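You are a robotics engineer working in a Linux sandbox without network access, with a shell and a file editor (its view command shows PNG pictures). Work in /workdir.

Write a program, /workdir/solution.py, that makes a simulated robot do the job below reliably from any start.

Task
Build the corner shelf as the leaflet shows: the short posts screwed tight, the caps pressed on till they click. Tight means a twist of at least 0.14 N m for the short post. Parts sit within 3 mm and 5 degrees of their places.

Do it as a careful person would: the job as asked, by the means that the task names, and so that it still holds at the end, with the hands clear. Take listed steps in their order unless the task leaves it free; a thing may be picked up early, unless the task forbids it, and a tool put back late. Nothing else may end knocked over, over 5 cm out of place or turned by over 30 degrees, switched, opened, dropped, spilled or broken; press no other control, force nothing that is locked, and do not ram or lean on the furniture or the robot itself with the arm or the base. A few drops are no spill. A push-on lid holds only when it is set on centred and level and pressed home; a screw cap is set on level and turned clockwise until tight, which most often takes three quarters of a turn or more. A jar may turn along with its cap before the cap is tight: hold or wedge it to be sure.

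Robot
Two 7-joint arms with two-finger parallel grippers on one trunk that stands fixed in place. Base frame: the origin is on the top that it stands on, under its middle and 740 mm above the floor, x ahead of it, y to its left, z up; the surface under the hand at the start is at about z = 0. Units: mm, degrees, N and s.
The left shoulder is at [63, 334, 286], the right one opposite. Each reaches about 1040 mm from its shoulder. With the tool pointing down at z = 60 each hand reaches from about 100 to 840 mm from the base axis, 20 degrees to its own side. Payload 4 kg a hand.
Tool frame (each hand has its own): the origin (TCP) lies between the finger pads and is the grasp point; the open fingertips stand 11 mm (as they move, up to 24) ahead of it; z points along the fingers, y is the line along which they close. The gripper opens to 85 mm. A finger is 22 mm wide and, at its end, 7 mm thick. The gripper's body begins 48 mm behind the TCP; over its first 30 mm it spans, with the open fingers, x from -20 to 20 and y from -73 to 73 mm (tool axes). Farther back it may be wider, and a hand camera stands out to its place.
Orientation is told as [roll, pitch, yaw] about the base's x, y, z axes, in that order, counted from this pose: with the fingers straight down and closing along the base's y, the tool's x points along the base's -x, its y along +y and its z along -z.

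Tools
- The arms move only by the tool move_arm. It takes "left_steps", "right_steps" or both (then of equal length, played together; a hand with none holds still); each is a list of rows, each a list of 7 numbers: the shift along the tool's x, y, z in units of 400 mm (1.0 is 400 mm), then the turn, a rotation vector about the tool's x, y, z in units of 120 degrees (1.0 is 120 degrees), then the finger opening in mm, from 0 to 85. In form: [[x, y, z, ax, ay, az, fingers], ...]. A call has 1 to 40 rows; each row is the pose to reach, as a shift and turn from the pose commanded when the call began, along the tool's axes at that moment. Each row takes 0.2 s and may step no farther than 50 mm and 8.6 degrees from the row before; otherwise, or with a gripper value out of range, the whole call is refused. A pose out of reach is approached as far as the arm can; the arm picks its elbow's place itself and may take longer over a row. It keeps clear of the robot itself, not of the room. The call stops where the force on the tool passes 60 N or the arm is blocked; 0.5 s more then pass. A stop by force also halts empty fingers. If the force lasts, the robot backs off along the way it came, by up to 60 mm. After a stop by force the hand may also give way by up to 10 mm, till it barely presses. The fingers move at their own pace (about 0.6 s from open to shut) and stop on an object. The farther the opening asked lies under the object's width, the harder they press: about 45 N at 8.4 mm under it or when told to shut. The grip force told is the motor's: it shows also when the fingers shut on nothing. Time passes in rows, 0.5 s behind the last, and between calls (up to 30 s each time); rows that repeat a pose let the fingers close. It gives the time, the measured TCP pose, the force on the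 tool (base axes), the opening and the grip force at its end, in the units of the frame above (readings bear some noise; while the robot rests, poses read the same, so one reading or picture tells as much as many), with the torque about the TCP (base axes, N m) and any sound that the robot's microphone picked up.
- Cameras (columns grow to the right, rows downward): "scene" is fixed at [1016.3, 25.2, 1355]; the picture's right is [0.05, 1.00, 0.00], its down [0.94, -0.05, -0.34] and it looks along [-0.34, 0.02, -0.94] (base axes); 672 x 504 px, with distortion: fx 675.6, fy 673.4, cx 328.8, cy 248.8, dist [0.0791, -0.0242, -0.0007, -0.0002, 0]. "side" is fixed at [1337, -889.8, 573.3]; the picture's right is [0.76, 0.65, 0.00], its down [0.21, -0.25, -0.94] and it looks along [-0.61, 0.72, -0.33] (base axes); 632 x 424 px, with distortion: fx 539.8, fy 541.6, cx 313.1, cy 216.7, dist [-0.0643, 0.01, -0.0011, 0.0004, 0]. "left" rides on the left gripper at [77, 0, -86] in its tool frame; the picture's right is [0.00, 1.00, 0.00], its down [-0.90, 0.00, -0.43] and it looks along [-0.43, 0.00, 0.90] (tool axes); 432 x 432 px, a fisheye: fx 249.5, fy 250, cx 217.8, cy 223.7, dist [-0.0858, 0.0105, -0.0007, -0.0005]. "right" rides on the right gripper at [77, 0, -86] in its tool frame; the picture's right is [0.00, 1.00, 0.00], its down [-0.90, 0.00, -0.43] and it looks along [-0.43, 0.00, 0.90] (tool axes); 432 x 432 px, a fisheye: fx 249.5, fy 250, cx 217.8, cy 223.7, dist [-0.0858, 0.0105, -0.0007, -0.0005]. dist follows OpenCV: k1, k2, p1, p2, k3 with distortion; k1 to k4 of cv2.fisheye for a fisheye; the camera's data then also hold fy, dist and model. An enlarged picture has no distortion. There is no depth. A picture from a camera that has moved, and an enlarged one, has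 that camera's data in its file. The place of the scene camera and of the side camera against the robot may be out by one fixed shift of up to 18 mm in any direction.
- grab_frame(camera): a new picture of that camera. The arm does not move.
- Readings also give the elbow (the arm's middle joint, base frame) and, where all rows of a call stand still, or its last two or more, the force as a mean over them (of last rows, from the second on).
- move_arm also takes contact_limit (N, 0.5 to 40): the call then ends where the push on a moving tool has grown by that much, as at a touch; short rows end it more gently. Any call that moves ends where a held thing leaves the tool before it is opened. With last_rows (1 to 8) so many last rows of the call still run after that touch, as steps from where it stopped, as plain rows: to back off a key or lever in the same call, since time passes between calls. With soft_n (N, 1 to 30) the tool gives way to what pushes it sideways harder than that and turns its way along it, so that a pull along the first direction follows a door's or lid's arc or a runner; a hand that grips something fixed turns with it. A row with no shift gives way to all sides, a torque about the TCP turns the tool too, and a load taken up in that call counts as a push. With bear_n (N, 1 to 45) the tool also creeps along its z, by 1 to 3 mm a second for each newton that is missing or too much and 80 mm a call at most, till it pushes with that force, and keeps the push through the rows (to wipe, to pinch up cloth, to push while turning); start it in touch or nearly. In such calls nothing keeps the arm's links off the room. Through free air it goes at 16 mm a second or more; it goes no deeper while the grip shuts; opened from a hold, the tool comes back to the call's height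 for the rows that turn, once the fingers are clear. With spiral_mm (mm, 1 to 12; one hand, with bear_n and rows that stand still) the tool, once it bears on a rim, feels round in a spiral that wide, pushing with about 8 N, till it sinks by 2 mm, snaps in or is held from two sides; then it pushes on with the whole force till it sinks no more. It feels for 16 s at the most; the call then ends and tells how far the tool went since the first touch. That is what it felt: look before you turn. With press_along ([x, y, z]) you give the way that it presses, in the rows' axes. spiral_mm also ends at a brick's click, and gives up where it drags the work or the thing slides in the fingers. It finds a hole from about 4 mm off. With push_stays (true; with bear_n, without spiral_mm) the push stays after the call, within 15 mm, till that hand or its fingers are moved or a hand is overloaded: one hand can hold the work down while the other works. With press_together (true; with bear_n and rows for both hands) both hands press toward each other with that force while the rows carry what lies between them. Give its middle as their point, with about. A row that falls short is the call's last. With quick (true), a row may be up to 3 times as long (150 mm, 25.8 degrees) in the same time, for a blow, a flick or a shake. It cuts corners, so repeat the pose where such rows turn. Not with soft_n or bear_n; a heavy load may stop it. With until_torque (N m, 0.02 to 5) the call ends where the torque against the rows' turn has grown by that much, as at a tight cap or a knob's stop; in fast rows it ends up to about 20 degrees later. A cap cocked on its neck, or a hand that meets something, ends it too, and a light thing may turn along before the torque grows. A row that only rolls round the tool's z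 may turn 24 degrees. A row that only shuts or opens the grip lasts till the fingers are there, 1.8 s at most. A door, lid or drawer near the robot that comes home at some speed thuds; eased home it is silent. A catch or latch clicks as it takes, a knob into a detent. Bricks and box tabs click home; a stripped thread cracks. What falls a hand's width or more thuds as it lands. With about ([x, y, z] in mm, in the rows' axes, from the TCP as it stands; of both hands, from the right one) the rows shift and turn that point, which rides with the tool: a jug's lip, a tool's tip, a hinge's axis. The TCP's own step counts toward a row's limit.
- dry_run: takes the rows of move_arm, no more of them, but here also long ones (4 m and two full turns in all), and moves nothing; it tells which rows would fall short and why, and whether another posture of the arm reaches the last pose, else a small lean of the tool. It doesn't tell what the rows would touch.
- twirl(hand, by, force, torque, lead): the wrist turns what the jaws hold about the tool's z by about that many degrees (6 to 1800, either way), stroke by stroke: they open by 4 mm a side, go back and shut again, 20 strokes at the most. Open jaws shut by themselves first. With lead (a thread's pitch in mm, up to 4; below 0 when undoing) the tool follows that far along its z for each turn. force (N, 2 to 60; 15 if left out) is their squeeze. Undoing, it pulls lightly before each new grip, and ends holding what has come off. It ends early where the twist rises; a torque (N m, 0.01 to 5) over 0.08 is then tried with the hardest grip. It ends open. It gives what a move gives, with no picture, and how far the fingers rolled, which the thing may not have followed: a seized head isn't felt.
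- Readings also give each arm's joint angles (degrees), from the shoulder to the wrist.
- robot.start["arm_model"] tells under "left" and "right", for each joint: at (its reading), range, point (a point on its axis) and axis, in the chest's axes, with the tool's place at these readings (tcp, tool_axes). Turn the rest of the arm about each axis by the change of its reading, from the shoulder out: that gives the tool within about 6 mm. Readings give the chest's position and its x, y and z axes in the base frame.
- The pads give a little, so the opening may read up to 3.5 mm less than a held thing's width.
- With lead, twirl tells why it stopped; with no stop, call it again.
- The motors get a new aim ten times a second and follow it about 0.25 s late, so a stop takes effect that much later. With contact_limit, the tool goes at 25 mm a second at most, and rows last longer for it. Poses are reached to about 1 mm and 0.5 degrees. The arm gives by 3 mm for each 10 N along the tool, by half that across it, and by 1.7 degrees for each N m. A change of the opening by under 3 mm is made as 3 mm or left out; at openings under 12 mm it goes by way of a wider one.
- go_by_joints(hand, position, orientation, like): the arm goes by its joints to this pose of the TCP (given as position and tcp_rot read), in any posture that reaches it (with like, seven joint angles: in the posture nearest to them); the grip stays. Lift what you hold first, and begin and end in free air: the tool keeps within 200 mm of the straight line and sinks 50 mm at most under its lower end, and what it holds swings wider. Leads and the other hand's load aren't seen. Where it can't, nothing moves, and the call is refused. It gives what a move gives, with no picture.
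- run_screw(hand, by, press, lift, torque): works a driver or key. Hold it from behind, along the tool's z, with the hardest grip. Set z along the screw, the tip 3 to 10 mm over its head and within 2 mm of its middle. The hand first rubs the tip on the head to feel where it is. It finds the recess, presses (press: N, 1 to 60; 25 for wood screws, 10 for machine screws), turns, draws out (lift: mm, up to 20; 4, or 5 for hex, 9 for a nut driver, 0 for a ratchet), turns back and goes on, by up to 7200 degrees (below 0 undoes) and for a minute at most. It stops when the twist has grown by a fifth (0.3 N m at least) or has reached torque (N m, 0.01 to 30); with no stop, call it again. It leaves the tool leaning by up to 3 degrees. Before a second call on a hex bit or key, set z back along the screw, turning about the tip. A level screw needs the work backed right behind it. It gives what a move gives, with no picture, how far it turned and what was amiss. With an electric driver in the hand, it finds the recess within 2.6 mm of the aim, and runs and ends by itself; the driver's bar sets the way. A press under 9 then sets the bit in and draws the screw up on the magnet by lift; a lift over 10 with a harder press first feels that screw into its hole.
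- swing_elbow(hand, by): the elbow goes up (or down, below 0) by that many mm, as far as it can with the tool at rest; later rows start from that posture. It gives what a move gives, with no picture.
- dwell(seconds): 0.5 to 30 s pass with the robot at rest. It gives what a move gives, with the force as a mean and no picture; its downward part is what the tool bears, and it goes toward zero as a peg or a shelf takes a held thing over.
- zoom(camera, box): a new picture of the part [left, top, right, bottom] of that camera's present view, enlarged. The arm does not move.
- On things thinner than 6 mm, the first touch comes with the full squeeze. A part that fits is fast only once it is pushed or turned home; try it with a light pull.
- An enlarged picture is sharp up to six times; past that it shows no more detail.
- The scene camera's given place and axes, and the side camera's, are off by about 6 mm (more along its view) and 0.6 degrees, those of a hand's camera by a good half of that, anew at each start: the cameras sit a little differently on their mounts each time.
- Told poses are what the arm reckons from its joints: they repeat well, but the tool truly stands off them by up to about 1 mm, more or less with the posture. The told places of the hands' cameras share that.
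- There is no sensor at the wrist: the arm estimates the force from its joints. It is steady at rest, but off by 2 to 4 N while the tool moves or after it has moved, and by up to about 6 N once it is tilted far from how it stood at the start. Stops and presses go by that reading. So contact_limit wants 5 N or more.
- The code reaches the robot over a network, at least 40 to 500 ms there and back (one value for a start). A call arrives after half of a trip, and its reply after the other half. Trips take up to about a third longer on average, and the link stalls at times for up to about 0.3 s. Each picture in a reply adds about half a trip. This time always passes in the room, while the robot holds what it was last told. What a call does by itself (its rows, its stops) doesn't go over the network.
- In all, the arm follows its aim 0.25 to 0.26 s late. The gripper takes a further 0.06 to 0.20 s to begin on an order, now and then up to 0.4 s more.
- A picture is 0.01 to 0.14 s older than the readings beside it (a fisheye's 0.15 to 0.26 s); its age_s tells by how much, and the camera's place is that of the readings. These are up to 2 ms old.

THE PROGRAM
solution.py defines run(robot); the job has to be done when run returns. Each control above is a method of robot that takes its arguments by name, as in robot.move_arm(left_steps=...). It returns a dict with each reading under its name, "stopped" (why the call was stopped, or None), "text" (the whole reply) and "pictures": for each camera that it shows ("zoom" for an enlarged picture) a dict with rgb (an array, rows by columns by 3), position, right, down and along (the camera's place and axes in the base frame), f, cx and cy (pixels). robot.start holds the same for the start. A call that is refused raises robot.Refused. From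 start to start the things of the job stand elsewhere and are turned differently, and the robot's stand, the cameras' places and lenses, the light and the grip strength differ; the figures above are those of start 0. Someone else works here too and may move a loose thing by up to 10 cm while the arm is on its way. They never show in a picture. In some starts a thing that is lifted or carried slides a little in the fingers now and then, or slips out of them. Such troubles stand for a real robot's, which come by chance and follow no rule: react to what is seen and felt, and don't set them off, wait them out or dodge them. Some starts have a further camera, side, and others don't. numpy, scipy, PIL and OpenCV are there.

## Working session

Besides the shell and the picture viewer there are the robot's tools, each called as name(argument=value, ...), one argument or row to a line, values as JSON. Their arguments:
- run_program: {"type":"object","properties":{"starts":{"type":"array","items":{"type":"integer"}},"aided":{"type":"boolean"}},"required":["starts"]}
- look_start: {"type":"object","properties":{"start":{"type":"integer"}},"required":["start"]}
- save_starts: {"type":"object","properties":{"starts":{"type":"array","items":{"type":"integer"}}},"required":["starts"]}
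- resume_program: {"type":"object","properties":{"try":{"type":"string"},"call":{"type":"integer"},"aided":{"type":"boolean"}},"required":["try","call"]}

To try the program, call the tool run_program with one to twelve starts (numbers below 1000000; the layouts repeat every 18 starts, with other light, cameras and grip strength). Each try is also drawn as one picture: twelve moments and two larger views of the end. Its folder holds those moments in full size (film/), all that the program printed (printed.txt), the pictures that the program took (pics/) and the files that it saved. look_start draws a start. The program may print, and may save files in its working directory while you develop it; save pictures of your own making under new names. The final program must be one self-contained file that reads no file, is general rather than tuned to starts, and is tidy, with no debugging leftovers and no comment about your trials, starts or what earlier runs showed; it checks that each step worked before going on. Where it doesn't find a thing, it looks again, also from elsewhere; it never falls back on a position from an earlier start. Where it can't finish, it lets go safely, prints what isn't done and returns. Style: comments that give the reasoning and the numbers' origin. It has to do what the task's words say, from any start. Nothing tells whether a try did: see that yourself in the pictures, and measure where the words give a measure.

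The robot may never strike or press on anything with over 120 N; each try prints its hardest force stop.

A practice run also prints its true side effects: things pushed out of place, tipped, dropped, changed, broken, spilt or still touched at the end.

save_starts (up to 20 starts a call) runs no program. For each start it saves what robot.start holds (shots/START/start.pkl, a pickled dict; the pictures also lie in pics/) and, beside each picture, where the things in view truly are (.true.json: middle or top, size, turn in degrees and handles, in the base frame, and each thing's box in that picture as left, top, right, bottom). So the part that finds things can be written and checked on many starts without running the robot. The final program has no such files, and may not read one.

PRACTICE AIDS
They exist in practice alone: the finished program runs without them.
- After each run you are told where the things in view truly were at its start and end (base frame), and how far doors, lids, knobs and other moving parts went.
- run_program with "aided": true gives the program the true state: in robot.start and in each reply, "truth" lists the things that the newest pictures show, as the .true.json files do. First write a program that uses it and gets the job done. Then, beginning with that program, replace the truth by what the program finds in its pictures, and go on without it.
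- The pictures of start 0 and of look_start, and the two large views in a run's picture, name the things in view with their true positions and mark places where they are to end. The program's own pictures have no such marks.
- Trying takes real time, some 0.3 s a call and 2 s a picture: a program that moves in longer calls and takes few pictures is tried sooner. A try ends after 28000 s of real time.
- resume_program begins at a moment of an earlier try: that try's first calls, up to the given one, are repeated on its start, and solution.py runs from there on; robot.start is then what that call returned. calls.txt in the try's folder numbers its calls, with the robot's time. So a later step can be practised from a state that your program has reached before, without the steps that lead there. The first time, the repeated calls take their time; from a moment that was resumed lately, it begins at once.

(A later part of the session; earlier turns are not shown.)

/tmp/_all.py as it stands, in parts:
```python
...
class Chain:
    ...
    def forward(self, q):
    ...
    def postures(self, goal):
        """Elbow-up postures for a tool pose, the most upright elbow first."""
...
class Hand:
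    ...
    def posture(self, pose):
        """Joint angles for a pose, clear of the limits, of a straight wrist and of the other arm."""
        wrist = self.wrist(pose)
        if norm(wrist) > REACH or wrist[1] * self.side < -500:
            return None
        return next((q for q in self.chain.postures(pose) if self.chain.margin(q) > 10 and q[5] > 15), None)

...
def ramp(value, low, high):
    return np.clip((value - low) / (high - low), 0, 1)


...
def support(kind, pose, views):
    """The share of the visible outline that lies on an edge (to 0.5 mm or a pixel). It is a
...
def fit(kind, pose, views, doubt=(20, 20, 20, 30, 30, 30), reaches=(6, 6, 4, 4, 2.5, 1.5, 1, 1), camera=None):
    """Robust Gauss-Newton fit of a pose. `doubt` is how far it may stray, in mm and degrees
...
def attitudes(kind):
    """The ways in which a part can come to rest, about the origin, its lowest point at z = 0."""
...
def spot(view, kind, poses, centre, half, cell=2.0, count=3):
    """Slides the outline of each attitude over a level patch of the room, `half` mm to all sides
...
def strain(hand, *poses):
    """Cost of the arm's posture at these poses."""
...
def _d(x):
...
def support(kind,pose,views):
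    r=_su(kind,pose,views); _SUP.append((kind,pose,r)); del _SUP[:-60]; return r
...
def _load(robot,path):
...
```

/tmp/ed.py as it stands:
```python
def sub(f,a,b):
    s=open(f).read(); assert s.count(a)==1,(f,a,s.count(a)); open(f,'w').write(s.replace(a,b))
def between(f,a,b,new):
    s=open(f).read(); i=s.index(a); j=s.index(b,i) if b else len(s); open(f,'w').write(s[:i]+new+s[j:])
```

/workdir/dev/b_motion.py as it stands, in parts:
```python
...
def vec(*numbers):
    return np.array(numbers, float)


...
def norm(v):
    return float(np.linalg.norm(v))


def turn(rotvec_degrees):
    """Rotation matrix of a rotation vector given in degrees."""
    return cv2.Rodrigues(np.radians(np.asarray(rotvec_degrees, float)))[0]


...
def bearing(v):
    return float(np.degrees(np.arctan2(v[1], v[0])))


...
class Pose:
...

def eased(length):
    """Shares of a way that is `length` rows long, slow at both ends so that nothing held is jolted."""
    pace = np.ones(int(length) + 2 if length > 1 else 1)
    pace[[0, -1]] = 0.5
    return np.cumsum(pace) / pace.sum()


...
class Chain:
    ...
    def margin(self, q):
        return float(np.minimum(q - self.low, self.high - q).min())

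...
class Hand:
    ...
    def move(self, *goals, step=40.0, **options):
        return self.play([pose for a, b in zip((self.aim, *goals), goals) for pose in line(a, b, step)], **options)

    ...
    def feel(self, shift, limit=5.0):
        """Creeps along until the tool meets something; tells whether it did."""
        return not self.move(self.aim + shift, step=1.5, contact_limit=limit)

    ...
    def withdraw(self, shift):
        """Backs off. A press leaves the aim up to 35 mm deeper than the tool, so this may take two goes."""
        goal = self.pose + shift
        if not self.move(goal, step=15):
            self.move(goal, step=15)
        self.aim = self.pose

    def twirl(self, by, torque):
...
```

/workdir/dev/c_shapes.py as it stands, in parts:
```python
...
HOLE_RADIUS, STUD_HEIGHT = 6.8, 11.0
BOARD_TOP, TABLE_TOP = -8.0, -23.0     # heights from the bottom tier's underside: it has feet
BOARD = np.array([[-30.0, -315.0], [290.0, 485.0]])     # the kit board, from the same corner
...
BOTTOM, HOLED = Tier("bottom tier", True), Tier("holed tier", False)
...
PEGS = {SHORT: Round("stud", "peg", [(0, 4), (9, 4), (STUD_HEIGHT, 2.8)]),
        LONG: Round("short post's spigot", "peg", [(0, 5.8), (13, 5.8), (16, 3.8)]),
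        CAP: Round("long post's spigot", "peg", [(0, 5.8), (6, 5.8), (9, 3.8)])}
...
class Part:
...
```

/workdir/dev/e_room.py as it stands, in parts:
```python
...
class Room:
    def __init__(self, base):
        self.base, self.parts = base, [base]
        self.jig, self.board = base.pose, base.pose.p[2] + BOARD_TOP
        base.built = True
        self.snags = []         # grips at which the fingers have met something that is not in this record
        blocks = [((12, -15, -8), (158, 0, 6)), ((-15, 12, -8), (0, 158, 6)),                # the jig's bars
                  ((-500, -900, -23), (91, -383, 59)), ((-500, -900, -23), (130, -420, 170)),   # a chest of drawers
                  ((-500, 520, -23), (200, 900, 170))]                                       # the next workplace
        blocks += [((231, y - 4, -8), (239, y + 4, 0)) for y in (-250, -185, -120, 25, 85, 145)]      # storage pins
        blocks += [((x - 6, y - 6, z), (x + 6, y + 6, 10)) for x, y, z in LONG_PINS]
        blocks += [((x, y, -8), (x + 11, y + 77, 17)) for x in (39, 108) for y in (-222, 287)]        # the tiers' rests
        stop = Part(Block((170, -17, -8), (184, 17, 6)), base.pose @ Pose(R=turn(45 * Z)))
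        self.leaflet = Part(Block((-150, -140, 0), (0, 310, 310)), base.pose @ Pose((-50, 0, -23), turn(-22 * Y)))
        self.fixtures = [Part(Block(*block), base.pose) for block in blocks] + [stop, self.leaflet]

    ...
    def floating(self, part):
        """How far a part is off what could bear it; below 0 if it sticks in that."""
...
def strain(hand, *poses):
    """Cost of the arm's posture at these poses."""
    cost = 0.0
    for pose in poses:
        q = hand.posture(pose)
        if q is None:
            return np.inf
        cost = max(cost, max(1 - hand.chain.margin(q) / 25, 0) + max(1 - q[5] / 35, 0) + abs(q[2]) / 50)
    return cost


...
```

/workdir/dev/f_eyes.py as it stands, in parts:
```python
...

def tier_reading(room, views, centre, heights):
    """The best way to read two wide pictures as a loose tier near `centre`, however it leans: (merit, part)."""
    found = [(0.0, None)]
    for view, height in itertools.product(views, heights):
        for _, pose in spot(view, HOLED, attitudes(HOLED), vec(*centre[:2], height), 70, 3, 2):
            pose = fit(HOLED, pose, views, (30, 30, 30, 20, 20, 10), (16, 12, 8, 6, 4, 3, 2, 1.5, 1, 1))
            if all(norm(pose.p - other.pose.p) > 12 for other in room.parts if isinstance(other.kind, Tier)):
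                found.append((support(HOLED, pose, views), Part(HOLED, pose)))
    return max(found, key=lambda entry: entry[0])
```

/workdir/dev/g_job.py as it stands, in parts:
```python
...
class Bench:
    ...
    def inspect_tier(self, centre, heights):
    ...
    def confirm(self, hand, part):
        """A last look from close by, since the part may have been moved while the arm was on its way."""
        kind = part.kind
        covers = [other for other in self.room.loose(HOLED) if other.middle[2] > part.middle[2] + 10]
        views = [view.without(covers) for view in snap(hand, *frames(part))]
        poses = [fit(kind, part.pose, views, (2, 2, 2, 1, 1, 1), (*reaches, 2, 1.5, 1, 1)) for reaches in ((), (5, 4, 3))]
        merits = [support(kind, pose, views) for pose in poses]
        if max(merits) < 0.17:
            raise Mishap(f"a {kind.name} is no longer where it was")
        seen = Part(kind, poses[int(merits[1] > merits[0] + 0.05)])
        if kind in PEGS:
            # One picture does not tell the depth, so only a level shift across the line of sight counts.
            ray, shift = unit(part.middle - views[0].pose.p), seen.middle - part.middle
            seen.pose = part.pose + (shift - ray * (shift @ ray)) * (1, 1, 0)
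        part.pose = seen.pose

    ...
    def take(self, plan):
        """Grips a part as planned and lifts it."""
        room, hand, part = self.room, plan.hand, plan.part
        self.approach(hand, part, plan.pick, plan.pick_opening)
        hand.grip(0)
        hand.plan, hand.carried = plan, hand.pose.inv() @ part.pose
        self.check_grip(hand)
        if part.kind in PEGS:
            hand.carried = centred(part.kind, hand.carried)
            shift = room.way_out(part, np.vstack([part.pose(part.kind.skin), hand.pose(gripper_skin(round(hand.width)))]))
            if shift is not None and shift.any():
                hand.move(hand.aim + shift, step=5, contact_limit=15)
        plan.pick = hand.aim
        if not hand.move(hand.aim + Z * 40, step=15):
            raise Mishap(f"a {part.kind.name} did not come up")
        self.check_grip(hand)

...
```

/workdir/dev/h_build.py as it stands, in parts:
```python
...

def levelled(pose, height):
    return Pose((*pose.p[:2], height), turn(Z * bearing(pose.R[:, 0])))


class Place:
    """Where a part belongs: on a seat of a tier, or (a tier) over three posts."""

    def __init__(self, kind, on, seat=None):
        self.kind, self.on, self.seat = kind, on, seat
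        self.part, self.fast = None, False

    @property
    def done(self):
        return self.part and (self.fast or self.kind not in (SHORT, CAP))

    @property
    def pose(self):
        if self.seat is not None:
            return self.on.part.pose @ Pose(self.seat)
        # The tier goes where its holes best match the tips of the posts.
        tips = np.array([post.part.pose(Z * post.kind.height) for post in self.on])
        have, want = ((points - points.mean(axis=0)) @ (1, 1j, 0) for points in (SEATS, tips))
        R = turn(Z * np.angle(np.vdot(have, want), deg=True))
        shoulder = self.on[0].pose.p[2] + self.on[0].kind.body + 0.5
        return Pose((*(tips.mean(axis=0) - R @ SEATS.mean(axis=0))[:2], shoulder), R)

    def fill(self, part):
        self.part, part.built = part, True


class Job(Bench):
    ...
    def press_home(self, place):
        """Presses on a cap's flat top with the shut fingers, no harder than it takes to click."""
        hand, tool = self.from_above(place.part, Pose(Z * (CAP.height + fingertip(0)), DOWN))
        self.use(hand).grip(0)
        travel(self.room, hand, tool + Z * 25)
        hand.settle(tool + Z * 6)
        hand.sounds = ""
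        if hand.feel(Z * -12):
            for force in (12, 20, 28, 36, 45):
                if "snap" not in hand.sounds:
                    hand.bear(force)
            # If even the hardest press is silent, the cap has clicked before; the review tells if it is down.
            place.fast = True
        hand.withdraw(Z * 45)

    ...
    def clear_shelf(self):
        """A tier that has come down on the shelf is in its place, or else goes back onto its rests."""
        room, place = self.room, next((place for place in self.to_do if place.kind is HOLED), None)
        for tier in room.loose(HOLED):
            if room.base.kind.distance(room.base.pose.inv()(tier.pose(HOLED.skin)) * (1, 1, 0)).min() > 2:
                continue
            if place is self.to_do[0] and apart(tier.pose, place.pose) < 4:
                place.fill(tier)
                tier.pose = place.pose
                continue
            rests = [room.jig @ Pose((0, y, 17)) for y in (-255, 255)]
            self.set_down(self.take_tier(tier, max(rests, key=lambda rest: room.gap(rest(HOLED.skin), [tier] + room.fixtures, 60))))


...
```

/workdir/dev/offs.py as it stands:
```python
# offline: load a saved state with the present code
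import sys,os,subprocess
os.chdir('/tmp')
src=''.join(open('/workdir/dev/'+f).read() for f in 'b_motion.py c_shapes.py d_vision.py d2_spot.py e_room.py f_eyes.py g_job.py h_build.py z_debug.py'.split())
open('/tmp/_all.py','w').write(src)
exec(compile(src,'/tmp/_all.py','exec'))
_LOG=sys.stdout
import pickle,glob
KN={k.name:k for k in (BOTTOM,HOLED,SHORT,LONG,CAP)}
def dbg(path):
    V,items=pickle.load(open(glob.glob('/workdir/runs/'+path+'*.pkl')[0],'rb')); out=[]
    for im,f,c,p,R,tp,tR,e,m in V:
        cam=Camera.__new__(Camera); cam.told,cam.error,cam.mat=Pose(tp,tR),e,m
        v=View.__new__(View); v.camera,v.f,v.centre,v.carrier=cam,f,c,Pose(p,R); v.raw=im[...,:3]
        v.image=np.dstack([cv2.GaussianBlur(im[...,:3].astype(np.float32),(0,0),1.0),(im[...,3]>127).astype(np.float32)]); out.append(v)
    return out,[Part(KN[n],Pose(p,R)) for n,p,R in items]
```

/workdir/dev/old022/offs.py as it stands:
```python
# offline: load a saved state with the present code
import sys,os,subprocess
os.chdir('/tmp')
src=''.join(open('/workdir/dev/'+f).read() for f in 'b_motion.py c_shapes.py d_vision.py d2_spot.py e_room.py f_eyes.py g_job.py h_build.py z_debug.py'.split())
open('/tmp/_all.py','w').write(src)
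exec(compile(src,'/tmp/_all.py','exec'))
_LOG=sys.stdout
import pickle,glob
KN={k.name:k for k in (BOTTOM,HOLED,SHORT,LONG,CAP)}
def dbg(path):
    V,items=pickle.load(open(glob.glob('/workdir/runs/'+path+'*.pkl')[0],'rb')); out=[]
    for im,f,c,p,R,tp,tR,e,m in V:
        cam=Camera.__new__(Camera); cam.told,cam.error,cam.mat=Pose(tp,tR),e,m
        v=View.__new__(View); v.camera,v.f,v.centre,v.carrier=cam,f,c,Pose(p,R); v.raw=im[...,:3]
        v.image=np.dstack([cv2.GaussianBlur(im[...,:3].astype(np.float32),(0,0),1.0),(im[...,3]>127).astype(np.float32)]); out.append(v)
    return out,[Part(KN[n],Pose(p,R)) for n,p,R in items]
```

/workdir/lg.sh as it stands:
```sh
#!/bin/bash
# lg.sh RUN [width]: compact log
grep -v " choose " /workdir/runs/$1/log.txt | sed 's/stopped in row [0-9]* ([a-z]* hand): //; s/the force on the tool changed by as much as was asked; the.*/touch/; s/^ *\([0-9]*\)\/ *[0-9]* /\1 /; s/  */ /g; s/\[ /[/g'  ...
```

```bash
cd /workdir && cat > /tmp/t2.py <<'E'
exec(open('/workdir/dev/offs.py').read())
b=_load(None,sorted(glob.glob('/workdir/runs/025_start9/state_c*.pkl'))[0])
h=b.hands[0]
print(h.chain.low,h.chain.high)
for q in ([6.8,45.6,-21.8,114.7,8.5,-20.,16.9],[39.8,49.5,35.9,109.4,3.6,-7.4,-44.5],[-19.9,41.3,-19.8,114.,-23.3,-6.6,42.5],[4.1,103.1,-135.1,91.4,88.4,96.6,175.1]):
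    t,pts,_=h.chain.forward(np.array(q))
    print(_d(t),'elbow',pts[3],'wrist',pts[5],'posture',h.posture(t),strain(h,t))
    for p in h.chain.postures(t): print('    ',p)
E
python3 /tmp/t2.py; ./lg.sh 025_start9 260 | sed -n '/^6[0-9][0-9] /p' | cut -c1-250
```

```text
[-175. -126. -175.    2. -175. -117. -175.] [175. 126. 175. 145. 175. 117. 175.]
P[593.9 -29.4  83.7] lean45 cam42 elbow [ 357.2 -300.5  582. ] wrist [ 433.3 -178.4  302.4] posture [  22.    42.9    0.   115.4 -144.5   25.6  162. ] 0.7461041593156811
     [  22.    42.9    0.   115.4 -144.5   25.6  162. ]
     [  39.4   44.8   25.   116.  -130.    37.   138.6]
     [  4.7  46.4 -25.  114.6   3.1 -19.8  23.6]
     [  55.    53.    50.   116.6 -124.3   52.5  121.8]
     [ -10.3   56.3  -50.   114.   143.3   26.5 -105.4]
P[ 677.9 -271.2   73.4] lean42 cam-18 elbow [ 311.6 -128.7  556.3] wrist [ 480.2 -207.6  302.9] posture [  16.1   44.9    0.   108.5  113.8   24.1 -142.3] 0.310464833809028
     [  16.1   44.9    0.   108.5  113.8   24.1 -142.3]
     [ 32.9  46.8  25.  109.1 -42.4 -10.3   5.3]
     [  -0.5   48.4  -25.   107.7  111.3   39.7 -130.3]
     [  48.    55.    50.   109.7 -125.3   13.6   78.7]
     [ -14.9   58.2  -50.   107.2  114.3   58.3 -120.3]
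P[ 631.8 -341.3   73.2] lean34 cam10 elbow [ 317.2 -429.4  603.4] wrist [ 462.5 -372.   330.6] posture [  11.4   40.9   25.   115.3 -108.7   24.8  116.4] 0.7904892091768918
     [  -6.    39.1    0.   114.5 -124.9   11.   138.8]
     [  11.4   40.9   25.   115.3 -108.7   24.8  116.4]
     [ -23.3   42.4  -25.   113.8  135.7    8.5 -115. ]
     [  27.1   48.5   50.   115.8 -106.4   42.2  106.2]
     [-38.4  51.9 -50.  113.2 109.4  25.5 -80.1]
P[422.8  90.4 183.8] lean41 cam-100 elbow [ 470.6 -317.   194.9] wrist [498.9 -97.2 417.9] posture [ 27.8  37.4   0.   92.6 -50.5  57.5 -89.9] 0.0
     [ 27.8  37.4   0.   92.6 -50.5  57.5 -89.9]
     [ 43.4  38.9  25.   93.2 -63.2  68.6 -82. ]
     [  12.4   40.3  -25.    91.9  -33.3   48.6 -102.4]
     [ 57.3  45.1  50.   93.9 -74.9  82.8 -76.3]
     [  -0.6   48.3  -50.    91.3   -7.    42.9 -123.1]
610 twirl {'hand': 'right', 'by': 45, 'force': 20, 'torque': 0.22, 'lead': 1.25} -> [503.6, 8.8, 105.1] [0.19, -0.03, -0.16] stop: the twist at the wrist rose to the torque asked for | fingers rolled: 1.0 strokes: 2
632 review [right] => None s0.81[508.4 8.6 38. ] b0.80[363.9 -19.3 23.2] s0.71[389.9 7.1 33.2] s0.64[504.6 7.7 32.1] s0.00 #23 (10s)
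632 STATE c283 call 283
632 === WORK 3 short post
640 inspect [[608. -22.2 14.8], 25] => [S[608.4 -17.4 26.7] t90 b-137] #24 (9s)
658 approach [right, S[608.1 -17.7 26.7] t90 b-137, P[595.3 -29.5 43.1] lean45 cam43, 37.20] => None s0.6 TRUE-s [0.9 -0.3 0.3] t90 y133.0 #25 (14s)
660 take [right P[594.6 -28.9 43.5] lean45 cam43 -> P[397.3 107.7 102.7] lean45 cam-60 open 37/37] => None (23.1, array([6.8, 45.6, -21.8, 114.7, 8.5, -20. , 16.9])) (18s)
670 play right {} 46 goal [397.3 107.7 149.7] at [422.8 90.5 183.5] F [1.3 0.6 -2.4] w 23.1 T [2.1 -0.2 2. ] stop: | right hand out of reach, approached as far as the arm can: row 8 (row 8: joint 7 at its end (1 is at the shoulder); short by 4.0 mm a
670 NOREACH right 9 P[397.3 107.7 149.7] lean45 cam-60 [4.1 103.1 -135.1 91.4 88.4 96.6 175.1] right hand would fall short: row 2, 3, 4, 5, 6, 7, 8, 9 (row 2: joint 7 at its end (1 is at the shoulder); short by 3.0 mm and 2.0 degrees; another posture
683 look_in_hand [right] => None st 0.83 0.83 wide 0.89 | t0->0 shift [-0.1 -0. -0.2] | TRUE-s [0.6 -0.5 -0.3] t1 y-44.0 #26 (2s)
691 feel -46.0 went -30.4 True
692 sound_out [right, short post, P[396.8 108.8 97.3] lean45 cam-59] => 0.63 peg s0.90[388.5 123. 31.8]TRUE-s [0.5 -2. 100.2] t1 y-44.0 (11s)
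695 feel -18.0 went -4.4 True
```

```bash
cd /workdir && grep -H TROUBLE runs/02[2-5]_*/log.txt | grep -v start15 | sed 's/runs.//; s/log.txt//; s/  */ /g' | cut -c1-210; echo; grep -HE "SLID|FAR|thud" runs/02[2-5]_*/log.txt | grep -v start15 | sed 's/runs.//; s/log.txt//; s/  */ /g' | cut -c1-210
```

```text
022_start0/: 770/1138 TROUBLE Mishap('a short post is not in the right hand as it should be') 
022_start0/: 852/1228 TROUBLE Mishap('the fingers met something on their way to a short post') 
022_start0/: 928/1311 TROUBLE Mishap('the fingers met something on their way to a short post') 
022_start0/: 1012/1412 TROUBLE Mishap('the fingers met something on their way to a short post') 
022_start0/: 1087/1507 TROUBLE Mishap('the fingers met something on their way to a short post') 
022_start0/: 1163/1594 TROUBLE Mishap('the fingers met something on their way to a short post') 
022_start0/: 1239/1676 TROUBLE Mishap('the fingers met something on their way to a short post') 
022_start0/: 1314/1755 TROUBLE Mishap('the fingers met something on their way to a short post') 
022_start0/: 1388/1846 TROUBLE Mishap('the fingers met something on their way to a short post') 
022_start0/: 1466/1932 TROUBLE Mishap('the fingers met something on their way to a short post') 
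022_start0/: 1539/2011 TROUBLE Mishap('the fingers met something on their way to a short post') 
022_start0/: 1614/2093 TROUBLE Mishap('the fingers met something on their way to a short post') 
022_start0/: 1693/2170 TROUBLE Mishap('the fingers met something on their way to a short post') 
022_start0/: 1769/2245 TROUBLE Mishap('the fingers met something on their way to a short post') 
022_start12/: 299/ 370 TROUBLE Mishap('a short post is no longer where it was') 
022_start12/: 1350/1981 TROUBLE Mishap('a long post is no longer where it was') 
022_start12/: 1759/2357 TROUBLE Mishap('no long post is to be seen') 
022_start12/: 2160/2731 TROUBLE Mishap('no long post is to be seen') 
022_start12/: 2558/3114 TROUBLE Mishap('no long post is to be seen') 
022_start12/: 2961/3537 TROUBLE Mishap('no long post is to be seen') 
022_start12/: 3369/3950 TROUBLE Mishap('no long post is to be seen') 
022_start12/: 3774/4363 TROUBLE Mishap('no long post is to be seen') 
022_start12/: 4178/4752 TROUBLE Mishap('no long post is to be seen') 
022_start12/: 4585/5131 TROUBLE Mishap('no long post is to be seen') 
022_start12/: 4990/5516 TROUBLE Mishap('no long post is to be seen') 
022_start12/: 5400/5931 TROUBLE Mishap('no long post is to be seen') 
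022_start12/: 5809/6360 TROUBLE Mishap('no long post is to be seen') 
022_start12/: 6216/6773 TROUBLE Mishap('no long post is to be seen') 
022_start3/: 506/ 656 TROUBLE Mishap('a short post is no longer where it was') 
022_start3/: 572/ 742 TROUBLE Mishap('there is no room to grip a short post') 
022_start3/: 582/ 749 TROUBLE Refused('85.3 is not a number from 0 to 85') ution.py", line 1690, in free_hands
022_start3/: 584/ 750 TROUBLE Refused('85.3 is not a number from 0 to 85') ution.py", line 1690, in free_hands
022_start3/: 585/ 752 TROUBLE Refused('85.3 is not a number from 0 to 85') ution.py", line 1690, in free_hands
022_start3/: 586/ 753 TROUBLE Refused('85.3 is not a number from 0 to 85') ution.py", line 1690, in free_hands
022_start3/: 588/ 754 TROUBLE Refused('85.3 is not a number from 0 to 85') ution.py", line 1690, in free_hands
022_start3/: 589/ 755 TROUBLE Refused('85.3 is not a number from 0 to 85') ution.py", line 1690, in free_hands
022_start3/: 591/ 756 TROUBLE Refused('85.3 is not a number from 0 to 85') ution.py", line 1690, in free_hands
022_start3/: 592/ 757 TROUBLE Refused('85.3 is not a number from 0 to 85') ution.py", line 1690, in free_hands
022_start3/: 593/ 758 TROUBLE Refused('85.3 is not a number from 0 to 85') ution.py", line 1690, in free_hands
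022_start3/: 595/ 759 TROUBLE Refused('85.3 is not a number from 0 to 85') ution.py", line 1690, in free_hands
022_start3/: 596/ 760 TROUBLE Refused('85.3 is not a number from 0 to 85') ution.py", line 1690, in free_hands
022_start3/: 597/ 762 TROUBLE Refused('85.3 is not a number from 0 to 85') ution.py", line 1690, in free_hands
022_start6/: 208/ 268 TROUBLE Mishap('the right hand did not get to its goal') 
022_start6/: 294/ 363 TROUBLE Mishap('the right hand did not get to its goal') 
022_start6/: 586/ 816 TROUBLE Refused('it found no way there; nothing moved') in set_on
022_start7/: 671/ 978 TROUBLE Mishap('there is no room to grip a short post') 
022_start7/: 746/1068 TROUBLE Mishap('there is no room to grip a short post') 
022_start7/: 820/1162 TROUBLE Mishap('there is no room to grip a short post') 
022_start7/: 1670/2241 TROUBLE Mishap('no cap is to be seen') 
022_start8/: 1399/2041 TROUBLE Mishap("a cap does not go onto its long post's spigot") 
022_start8/: 1493/2160 TROUBLE Mishap('a cap is no longer where it was') 
022_start9/: 668/1059 TROUBLE Refused('it found no way there; nothing moved') in set_on
022_start9/: 766/1181 TROUBLE Refused('it found no way there; nothing moved') in set_on
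022_start9/: 1230/1810 TROUBLE Mishap('no long post is to be seen') 
022_start9/: 1637/2202 TROUBLE Mishap('no long post is to be seen') 
022_start9/: 2036/2547 TROUBLE Mishap('no long post is to be seen') 
022_start9/: 2442/2932 TROUBLE Mishap('no long post is to be seen') 
022_start9/: 2842/3326 TROUBLE Mishap('no long post is to be seen') 
022_start9/: 3254/3739 TROUBLE Mishap('no long post is to be seen') 
022_start9/: 3671/4154 TROUBLE Mishap('no long post is to be seen') 
022_start9/: 4082/4561 TROUBLE Mishap('no long post is to be seen') 
022_start9/: 4496/4920 TROUBLE Mishap('no long post is to be seen') 
022_start9/: 4910/5302 TROUBLE Mishap('no long post is to be seen') 
022_start9/: 5323/5702 TROUBLE Mishap('no long post is to be seen') 
022_start9/: 5737/6109 TROUBLE Mishap('no long post is to be seen') 
024_start3/: 572/ 608 TROUBLE Mishap('there is no room to grip a short post') 
025_start13/: 1368/1821 TROUBLE Mishap('no cap is to be seen') 
025_start14/: 443/ 605 TROUBLE Mishap('a short post is no longer where it was') 
025_start6/: 930/1309 TROUBLE Mishap('a long post is not to be seen in the left hand') 
025_start6/: 1193/1642 TROUBLE Mishap('a cap is no longer where it was') 
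025_start6/: 1396/1942 TROUBLE Mishap('a cap is not home') 

022_start0/: 260/ 308 look_in_hand [right] => None steady 0.72 wide 0.89 SLID | prior t90 TRUE-s [-0. -0.9 0.9] t90 y158.0 | steady [-0.2 -0. 0. ] | wide [-0.3 -1.1 2.5] t88 #17 (2s)
022_start0/: 299/ 350 look_in_hand [right] => None steady 0.30 wide 0.53 SLID | prior t0 TRUE-s [ 0.8 -0.8 3.5] t0 y-21.0 | steady [-0. -0. 0.] | wide [-1.2 1.1 3.4] t3 #20 (2s)
022_start0/: 498/ 677 look_in_hand [right] => None steady 0.69 wide 0.90 SLID | prior t90 TRUE-s [-0.2 -0.6 0.8] t90 y-180.0 | steady [-0.1 -0. 0. ] | wide [-0.3 -0.7 2.6] t88 #25 (3s)
022_start0/: 532/ 721 look_in_hand [right] => None steady 0.31 wide 0.49 SLID | prior t0 TRUE-s [ 0.2 -0.1 1.3] t0 y165.0 | steady [-0. -0. 0.] | wide [ 2. -1.2 1.2] t7 #28 (2s)
022_start1/: 523/ 677 look_in_hand [right] => None steady 0.42 wide 0.86 SLID | prior t0 TRUE-s [0.3 0.6 1.9] t0 y-59.0 | steady [ 0. -0. 0.] | wide [ 0.8 -0.7 5.1] t1 #21 (3s)
022_start1/: 739/1018 look_in_hand [right] => None steady 0.47 wide 0.64 SLID | prior t0 TRUE-s [ 0.4 -0.9 3.2] t0 y-72.0 | steady [ 0. -0. -0.] | wide [ 1.9 -1.4 5.8] t0 #26 (4s)
022_start1/: 980/1350 look_in_hand [left] => None steady 0.21 wide 0.67 SLID | prior t0 TRUE-h [-1.2 -1.4 -0. ] t0 y90.0 | steady [-0.1 -0.2 0. ] | wide [-0.5 -0.7 -0.1] t1 #33 (8s)
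022_start1/: 1302/1725 look_in_hand [right] => None steady 0.07 wide 0.81 SLID | prior t1 TRUE-h [ 0.8 -0.5 -2.5] t1 y90.0 | steady [-0. -0.2 0. ] | wide [ 0.1 -0.6 -2.6] t1 #51 (5s)
022_start1/: 1573/2096 look_in_hand [right] => None steady 0.77 wide 0.95 SLID | prior t1 TRUE-p [ 0.9 0.7 -0.4] t1 y29.0 | steady [0.2 0.1 0.2] | wide [0.6 0.3 0.3] t1 #64 (3s)
022_start10/: 432/ 559 look_in_hand [right] => None steady 0.21 wide 0.43 SLID | prior t0 TRUE-s [ 0.9 -0.1 1.6] t0 y166.0 | steady [-0. -0. -0.] | wide [ 1.6 -1. 0.2] t3 #19 (2s)
022_start10/: 877/1245 look_in_hand [left] => None steady 0.10 wide 0.72 SLID | prior t0 TRUE-h [ 1.2 -0.1 -1.6] t1 y89.0 | steady [-0.1 -0. -0. ] | wide [-0.7 -1.2 -0.1] t1 #31 (4s)
022_start10/: 1128/1566 look_in_hand [right] => None steady 0.20 wide 0.74 SLID | prior t0 TRUE-h [ 0.6 -0.7 -0.7] t1 y90.0 | steady [-0. -0.1 -0. ] | wide [-0.3 -1.1 -1.4] t0 #49 (5s)
022_start10/: 1138/1589 look_in_hand [right] => None steady 0.50 wide 0.72 SLID | prior t0 TRUE-h [0.7 0.9 1.4] t0 y90.0 | steady [0.1 0.1 0.2] | wide [0.1 0.1 0.9] t0 #50 (7s)
022_start11/: 657/ 908 look_in_hand [left] => None steady 0.43 wide 0.60 SLID | prior t0 TRUE-s [-0. 0.5 -1.4] t1 y91.0 | steady [-0. -0. 0.] | wide [ 4.4 -1.4 2.7] t1 #26 (3s)
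022_start11/: 910/1313 look_in_hand [left] => None steady 0.03 wide 0.71 SLID | prior t0 TRUE-h [-0. -0.7 -1.7] t1 y90.0 | steady [-0. -0.2 -0. ] | wide [-0.4 -0.6 -1.1] t1 #33 (4s)
022_start11/: 1157/1635 look_in_hand [right] => None steady 0.09 wide 0.76 SLID | prior t0 TRUE-h [ 0.4 0.3 -1.1] t1 y90.0 | steady [-0.1 -0.1 -0. ] | wide [-0. -0.2 -1.3] t1 #51 (4s)
022_start12/: 274/ 333 look_in_hand [right] => None steady 0.09 wide 0.81 SLID | prior t0 TRUE-s [-2.9 0. -8.5] t1 y-1.0 | steady [-0. -0. 0.] | wide [-2.6 0.7 -6.8] t0 #16 (2s)
022_start12/: 824/1162 look_in_hand [right] => None steady 0.72 wide 0.91 SLID | prior t90 TRUE-s [-0.6 -0.1 0.5] t90 y-90.0 | steady [-0. -0. 0.] | wide [-0.9 0.1 2.4] t88 #35 (2s)
022_start12/: 1165/1687 SOUND dwell [('heard', 'thud, thud')]
022_start2/: 1031/1440 look_in_hand [left] => None steady 0.12 wide 0.76 SLID | prior t0 TRUE-h [ 0.6 -0.8 -0.5] t1 y90.0 | steady [ 0. -0.1 -0. ] | wide [-0.2 -0.3 -1.2] t1 #34 (7s)
022_start2/: 1328/1789 look_in_hand [right] => None steady 0.18 wide 0.72 SLID | prior t0 TRUE-h [-1.5 -0.4 -0.6] t0 y89.0 | steady [-0. -0. 0.] | wide [-1.1 -0.6 -0.2] t0 #52 (5s)
022_start3/: 245/ 289 look_in_hand [right] => None steady 0.49 wide 0.70 SLID | prior t0 TRUE-s [ 0.7 -0.4 0.7] t0 y-15.0 | steady [0. 0.1 0. ] | wide [ 1.7 -0.7 3.6] t1 #14 (2s)
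022_start3/: 483/ 624 look_in_hand [right] => None steady 0.11 wide 0.65 SLID | prior t0 TRUE-s [-0.2 -0.2 3. ] t1 y135.0 | steady [0. 0. 0.] | wide [ 8.1 -5.2 1.4] t24 #22 (7s)
022_start4/: 232/ 286 look_in_hand [right] => None steady 0.43 wide 0.70 SLID | prior t0 TRUE-s [0.6 0.5 1.8] t0 y-15.0 | steady [0. 0. 0.] | wide [0. 0.2 0.9] t1 #13 (2s)
022_start4/: 929/1336 look_in_hand [left] => None steady 0.11 wide 0.73 SLID | prior t0 TRUE-h [-1. 0.5 -1. ] t0 y90.0 | steady [-0.1 0. -0. ] | wide [-0.4 0.3 -0.6] t1 #32 (5s)
022_start4/: 1201/1674 look_in_hand [right] => None steady 0.27 wide 0.73 SLID | prior t0 TRUE-h [-0. -0.4 0.1] t0 y91.0 | steady [-0. -0.1 -0.1] | wide [-0.1 -1.1 -0.2] t1 #50 (4s)
022_start6/: 220/ 281 look_in_hand [right] => None steady 0.33 wide 0.98 SLID | prior t78 TRUE-s [ 1. -0.9 -5.8] t78 y-57.0 | steady [-0. -0. -0.] | wide [-0.5 0.2 -1.2] t77 #13 (2s)
022_start6/: 305/ 376 look_in_hand [right] => None steady 0.46 wide 0.99 SLID | prior t78 TRUE-s [ 1.7 0.1 -6. ] t78 y-57.0 | steady [-0. -0. -0.] | wide [-0.3 0. -1. ] t77 #19 (2s)
022_start6/: 379/ 465 look_in_hand [right] => None steady 0.30 wide 0.84 SLID | prior t0 TRUE-s [-4.1 -4.3 -2.7] t1 y31.0 | steady [-0. 0. 0.] | wide [-1.1 -0.8 0.2] t1 #25 (2s)
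022_start6/: 1135/1633 look_in_hand [left] => None steady 0.01 wide 0.68 SLID | prior t0 TRUE-h [ 0.9 0.4 -1.7] t1 y90.0 | steady [-0.1 0.1 -0. ] | wide [-0.1 0.2 -1.4] t1 #48 (7s)
022_start7/: 496/ 677 look_in_hand [right] => None steady 0.54 wide 0.94 SLID | prior t0 TRUE-s [-1. 0.3 1.4] t0 y-105.0 | steady [-0. -0. 0.] | wide [-0. -1.8 3.5] t1 #22 (3s)
022_start7/: 1222/1692 look_in_hand [left] => None steady 0.01 wide 0.69 SLID | prior t0 TRUE-h [ 0.3 -1.2 -9.3] t2 y90.0 | steady [ 0. 0.1 -0. ] | wide [ 0.1 -0.1 -8.8] t3 #49 (4s)
022_start7/: 1480/1984 look_in_hand [right] => None steady 0.50 wide 0.70 SLID | prior t0 TRUE-h [-0.4 0.3 -1.6] t0 y90.0 | steady [-0.1 0.1 -0.1] | wide [-0.2 0.8 -1.6] t1 #67 (4s)
022_start7/: 1629/2177 look_in_hand [left] => None steady 0.42 wide 0.89 SLID | prior t1 TRUE-p [ 0.5 -0.4 -2.4] t1 y75.0 | steady [ 0. -0. -0.] | wide [ 0. -0.1 -1.6] t1 #76 (2s)
022_start8/: 240/ 300 look_in_hand [left] => None steady 0.61 wide 0.91 SLID | prior t0 TRUE-s [-0.2 -0.3 -0.4] t0 y45.0 | steady [0. 0. 0.] | wide [-0.5 -0.2 0.8] t1 #14 (2s)
022_start8/: 1014/1485 look_in_hand [right] => None steady 0.18 wide 0.60 SLID | prior t0 TRUE-h [ 0. -0.3 -0.8] t0 y90.0 | steady [-0. -0.2 -0. ] | wide [-0.2 -0.3 -0.9] t0 #37 (5s)
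022_start8/: 1274/1802 look_in_hand [left] => None steady 0.00 wide 0.75 SLID | prior t0 TRUE-h [ 0.1 -0.1 -1.4] t0 y90.0 | steady [-0.1 0.2 -0. ] | wide [-0.2 0.2 -1.3] t0 #55 (5s)
022_start9/: 217/ 278 look_in_hand [right] => None steady 0.45 wide 0.76 SLID | prior t0 TRUE-s [-4.8 1. -1.6] t0 y-27.0 | steady [ 0. 0.1 -0. ] | wide [-4.1 1.1 -1. ] t1 #13 (2s)
022_start9/: 675/1071 look_in_hand [right] => None steady 0.53 wide 0.88 SLID | prior t90 TRUE-s [-2.6 -3.3 0.2] t90 y131.0 | steady [-0. 0. 0.] | wide [-3.7 -3. 0.8] t90 #26 (3s)
022_start9/: 774/1189 look_in_hand [right] => None steady 0.61 wide 0.93 SLID | prior t90 TRUE-s [-1.2 -1.5 -0.3] t90 y133.0 | steady [-0. -0. -0.] | wide [-2.6 -2.1 0.8] t90 #32 (2s)
022_start9/: 1180/1750 SOUND move_arm [('heard', 'thud')]
022_start9/: 1182/1750 play left {} 6 goal [659. 408.5 144.4] at [659.1 408.1 145.2] F [-0.7 0. -1.2] w 38.1 T [-1. -1.3 -0.7] stop: | heard: thud
022_start9/: 1182/1750 SOUND dwell [('heard', 'thud')]
025_start0/: 486/ 655 look_in_hand [right] => None st 0.66 0.66 wide 0.88 SLID | t90->88 shift [-0.4 -0.7 2.3] | TRUE-s [-0.1 0.6 -2.3] t90 y-180.0 #25 (2s)
025_start0/: 790/1091 look_in_hand [right] => None st 0.34 0.34 wide 0.71 SLID | t0->1 shift [-1.5 2.1 3.3] | TRUE-s [-4.9 9.3 -3.4] t8 y-75.0 #36 (2s)
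025_start0/: 1272/1747 look_in_hand [right] => None st 0.00 0.04 wide 0.72 SLID | t0->1 shift [ 0.2 -0.6 -1.6] | TRUE-h [-0.1 0.6 1.3] t0 y90.0 #61 (4s)
025_start0/: 1282/1766 look_in_hand [right] => None st 0.14 0.15 wide 0.75 SLID | t0->0 shift [0.3 0.1 1.2] | TRUE-h [-0.1 0.1 0.5] t0 y90.0 #62 (6s)
025_start13/: 1167/1516 look_in_hand [left] => None st 0.23 0.22 wide 0.76 SLID | t0->1 shift [-0.5 -1.1 -2. ] | TRUE-h [0.3 0.5 0.6] t1 y90.0 #52 (5s)
025_start13/: 1175/1535 look_in_hand [left] => None st 0.24 0.24 wide 0.71 SLID | t0->1 shift [-0.4 -0.3 3.7] | TRUE-h [ 0.5 0.7 -1.3] t0 y90.0 #53 (7s)
025_start14/: 1373/1790 look_in_hand [right] => None st 0.10 0.10 wide 0.73 SLID | t0->1 shift [-0. -0.3 -1.5] | TRUE-h [0.3 0.4 0.4] t1 y90.0 #58 (5s)
025_start16/: 1283/1625 look_in_hand [left] => None st 0.17 0.18 wide 0.73 SLID | t0->0 shift [-0.2 -0.8 -1. ] | TRUE-h [ 0.7 0.7 -0.4] t1 y90.0 #52 (5s)
025_start16/: 1294/1648 look_in_hand [left] => None st 0.51 0.54 wide 0.74 SLID | t0->1 shift [0.5 0.2 0.7] | TRUE-h [ 0.3 0.8 -0.2] t1 y90.0 #53 (8s)
025_start17/: 934/1359 look_in_hand [left] => None st 0.15 0.15 wide 0.67 SLID | t0->1 shift [-0.4 -0.6 -0.3] | TRUE-h [ 1.3 0.4 -0.4] t1 y91.0 #33 (5s)
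025_start17/: 1189/1674 look_in_hand [right] => None st 0.31 0.30 wide 0.67 SLID | t0->0 shift [-0.4 -0.6 -0.7] | TRUE-h [-0.1 0.4 -0. ] t0 y90.0 #51 (6s)
025_start3/: 968/1361 look_in_hand [right] => None st 0.15 0.18 wide 0.59 SLID | t0->1 shift [-0.4 -0.2 -0.6] | TRUE-h [ 0.8 -1. 0. ] t1 y90.0 #36 (5s)
025_start3/: 1217/1665 look_in_hand [left] => None st 0.13 0.13 wide 0.65 SLID | t0->0 shift [-0.4 0.3 -1.5] | TRUE-h [0.6 0. 0.4] t1 y90.0 #54 (4s)
025_start9/: 1185/1709 look_in_hand [right] => None st 0.07 0.07 wide 0.77 SLID | t0->0 shift [-0.1 -0.2 -2.5] | TRUE-h [0.2 0.3 0. ] t1 y90.0 #51 (6s)
```

```bash
cd /workdir/dev && cat > /tmp/e1.py <<'E'
exec(open('/tmp/ed.py').read())
sub('c_shapes.py','''BOARD_TOP, TABLE_TOP = -8.0, -23.0     # heights from the bottom tier's underside: it has feet''',
'''BOARD_TOP, TABLE_TOP, REST_TOP = -8.0, -23.0, 17.0      # heights from the bottom tier's underside: it has feet''')
sub('e_room.py','''(x + 11, y + 77, 17)) for x in (39, 108) for y in (-222, 287)]        # the tiers' rests''',
'''(x + 11, y + 77, REST_TOP)) for x in (39, 108) for y in (-222, 287)]     # the tiers' rests''')
sub('e_room.py','''        cost = max(cost, max(1 - hand.chain.margin(q) / 25, 0) + max(1 - q[5] / 35, 0) + abs(q[2]) / 50)
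''','''        # Nearness to a joint's end, a nearly straight wrist, one that is bent backwards, and an elbow swung out.
        cost = max(cost, ramp(hand.chain.margin(q), 25, 0) + ramp(q[5], 35, 0) + max(abs(q[4]) - 90, 0) / 30 + abs(q[2]) / 50)
''')
between('f_eyes.py','def tier_reading(',None,'''def tier_reading(room, views, centre, heights):
    """The best way to read two wide pictures as a loose tier near `centre`, however it leans: (merit, part).
    Glare can wash out enough of its edges to leave the lean in doubt, so lying level on its rests is favoured."""
    reaches, found = (16, 12, 8, 6, 4, 3, 2, 1.5, 1, 1), [(0.0, None)]
    for view, height in itertools.product(views, heights):
        for _, start in spot(view, HOLED, attitudes(HOLED), vec(*centre[:2], height), 70, 3, 2):
            free = fit(HOLED, start, views, (30, 30, 30, 20, 20, 10), reaches)
            level = fit(HOLED, levelled(free, room.jig.p[2] + REST_TOP), views, (30, 30, 0.05, 0.05, 0.05, 10), reaches[2:])
            for pose, trust in ((free, 0), (level, 0.12)):
                part = Part(HOLED, pose)
                if all(norm(pose.p - other.pose.p) > 12 for other in room.parts if isinstance(other.kind, Tier)):
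                    found.append((support(HOLED, pose, views) + trust * (abs(room.floating(part)) < 3), part))
    return max(found, key=lambda entry: entry[0])
''')
between('h_build.py','def levelled(','class Place:','')
sub('b_motion.py','''def eased(length):''','''def levelled(pose, height):
    return Pose((*pose.p[:2], height), turn(Z * bearing(pose.R[:, 0])))


def eased(length):''')
sub('b_motion.py','''        """Backs off. A press leaves the aim up to 35 mm deeper than the tool, so this may take two goes."""
        goal = self.pose + shift
        if not self.move(goal, step=15):
            self.move(goal, step=15)
        self.aim = self.pose
''','''        """Backs off; False if it was stopped. A press leaves the robot's aim up to 35 mm deeper than the tool,
        so this may take two goes."""
        goal = self.pose + shift
        if not self.move(goal, step=15) and not self.reply["stopped"]:
            self.move(goal, step=15)
        self.aim = self.pose
        return not self.reply["stopped"]
''')
sub('g_job.py','''        if not hand.move(hand.aim + Z * 40, step=15):
''','''        if not hand.withdraw(Z * 40):
''')
sub('g_job.py','''        poses = [fit(kind, part.pose, views, (2, 2, 2, 1, 1, 1), (*reaches, 2, 1.5, 1, 1)) for reaches in ((), (5, 4, 3))]
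''','''        doubt = (2, 2, 2, 1, 1, 1) if kind in PEGS else (2, 2, 0.3, 0.2, 0.2, 1)
        poses = [fit(kind, part.pose, views, doubt, (*reaches, 2, 1.5, 1, 1)) for reaches in ((), (5, 4, 3))]
''')
sub('h_build.py','''        if hand.feel(Z * -12):''','''        if hand.feel(Z * -17):''')
sub('h_build.py','''Pose((0, y, 17))''','''Pose((0, y, REST_TOP))''')
E
python3 /tmp/e1.py && cat > /tmp/t3.py <<'E'
exec(open('/workdir/dev/offs.py').read())
import glob,time
for f in sorted(glob.glob('/workdir/runs/025_start15/dbg/*inspect_tier.pkl'))[:7]+sorted(glob.glob('/workdir/runs/025_start1[24]/dbg/*inspect_tier.pkl')):
    path=f[len('/workdir/runs/'):-4]
    V,parts=dbg(path); V=V[-2:]
    base=[p for p in parts if p.kind is BOTTOM][0]
    H=parts[-1]
    room=Room(base); t=time.time()
    m,p=tier_reading(room,V,H.middle,vec(41,21))
    print(path,_d(H),'->%.2f'%m,_d(p),'float %.1f'%room.floating(p),'%.1fs'%(time.time()-t))
    if '028' in path:
        V2,_=dbg('025_start15/dbg/029'); V2=V2[-3:]
        for r in ((),(5,4,3)):
            q=fit(HOLED,p.pose,V2,(2,2,0.3,0.2,0.2,1),(*r,2,1.5,1,1)); print('   confirm',_d(Part(HOLED,q)),support(HOLED,q,V2))
E
python3 /tmp/t3.py
```

```text
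025_start15/dbg/028_inspect_tier H[ 439.4 -203.7   43.1] t4 b-0 ->0.65 H[ 438.7 -203.9   48.8] t0 b-1 float -0.0 2.3s
   confirm H[ 436.6 -203.2   48.9] t0 b-0 0.811552585616906
   confirm H[ 436.6 -203.2   48.9] t0 b-0 0.8263243866270125
025_start15/dbg/035_inspect_tier H[ 441.7 -204.2   43.5] t4 b0 ->0.65 H[ 441.2 -204.6   48.8] t0 b-1 float -0.0 2.3s
025_start15/dbg/042_inspect_tier H[ 446.5 -200.6   43.5] t4 b-2 ->0.68 H[ 446.  -200.7   48.8] t0 b-3 float -0.0 2.4s
025_start15/dbg/049_inspect_tier H[ 447.4 -198.6   43.7] t4 b-2 ->0.66 H[ 447.2 -199.    48.8] t0 b-3 float -0.0 2.3s
025_start15/dbg/056_inspect_tier H[ 451.2 -196.2   43. ] t4 b-2 ->0.61 H[ 450.6 -197.1   48.8] t0 b-3 float -0.0 2.3s
025_start15/dbg/062_inspect_tier H[437.1 307.1  48.9] t0 b-0 ->0.95 H[437.2 307.   48.8] t0 b-0 float -0.0 2.2s
025_start15/dbg/080_inspect_tier H[ 451.1 -196.2   43.1] t4 b-2 ->0.63 H[ 450.7 -196.6   48.8] t0 b-3 float -0.0 2.2s
025_start12/dbg/034_inspect_tier H[387.4 256.6  49.3] t1 b0 ->0.88 H[387.8 256.8  48.8] t0 b-0 float 0.0 2.2s
025_start12/dbg/052_inspect_tier H[ 387.4 -252.9   49.2] t0 b0 ->0.85 H[ 387.6 -253.2   48.8] t0 b-0 float 0.0 2.3s
025_start14/dbg/038_inspect_tier H[436.4 307.1  49.2] t1 b-0 ->0.84 H[436.4 306.8  48.9] t0 b-0 float -0.0 2.2s
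025_start14/dbg/056_inspect_tier H[ 437.1 -202.5   49.9] t1 b0 ->0.75 H[ 437.7 -203.    48.9] t0 b-0 float 0.0 2.3s
```

```bash
cd /workdir/dev && awk 'length>120{print FILENAME":"FNR": "length}' b_motion.py c_shapes.py d_vision.py d2_spot.py e_room.py f_eyes.py g_job.py h_build.py | tr '\n' ' '; python3 -m pyflakes --version; python3 -m black --version; python3 -m pycodestyle --version; cd ..; ./build.sh g_job.py h_build.py; wc solution.py; python3 - <<'E'
import ast,re
src=open('/workdir/solution.py').read()
t=ast.parse(src)
names=[n.name for n in ast.walk(t) if isinstance(n,(ast.FunctionDef,ast.ClassDef))]+[x.id for n in t.body if isinstance(n,ast.Assign) for tt in n.targets for x in ast.walk(tt) if isinstance(x,ast.Name)]
print([n for n in set(names) if len(re.findall(r'\b'+n+r'\b',src))<2])
attrs=set(n.attr for n in ast.walk(t) if isinstance(n,ast.Attribute) and isinstance(n.ctx,ast.Store))
loads=set(n.attr for n in ast.walk(t) if isinstance(n,ast.Attribute) and isinstance(n.ctx,ast.Load))
print(attrs-loads)
E
```

```text
c_shapes.py:63: 131 c_shapes.py:87: 126 d_vision.py:148: 136 d_vision.py:178: 143 d2_spot.py:32: 121 d2_spot.py:37: 125 d2_spot.py:46: 126 e_room.py:18: 123 e_room.py:58: 123 e_room.py:61: 130 e_room.py:64: 124 e_room.py:68: 136 e_room.py:152: 126 e_room.py:224: 121 e_room.py:228: 122 e_room.py:230: 124 e_room.py:240: 136 e_room.py:251: 129 e_room.py:265: 129 f_eyes.py:97: 136 f_eyes.py:124: 125 f_eyes.py:132: 140 f_eyes.py:135: 131 f_eyes.py:146: 124 g_job.py:26: 129 g_job.py:77: 136 g_job.py:85: 134 g_job.py:111: 124 g_job.py:115: 122 g_job.py:142: 132 g_job.py:164: 138 g_job.py:175: 127 g_job.py:177: 125 g_job.py:267: 122 g_job.py:300: 121 g_job.py:327: 122 g_job.py:330: 131 g_job.py:362: 137 h_build.py:64: 122 h_build.py:136: 133 h_build.py:269: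 132  1852 11868 93099 solution.py
['__call__', '__matmul__', '__add__']
set()
python3.13: No module named pyflakes
python3.13: No module named black
python3.13: No module named pycodestyle
```

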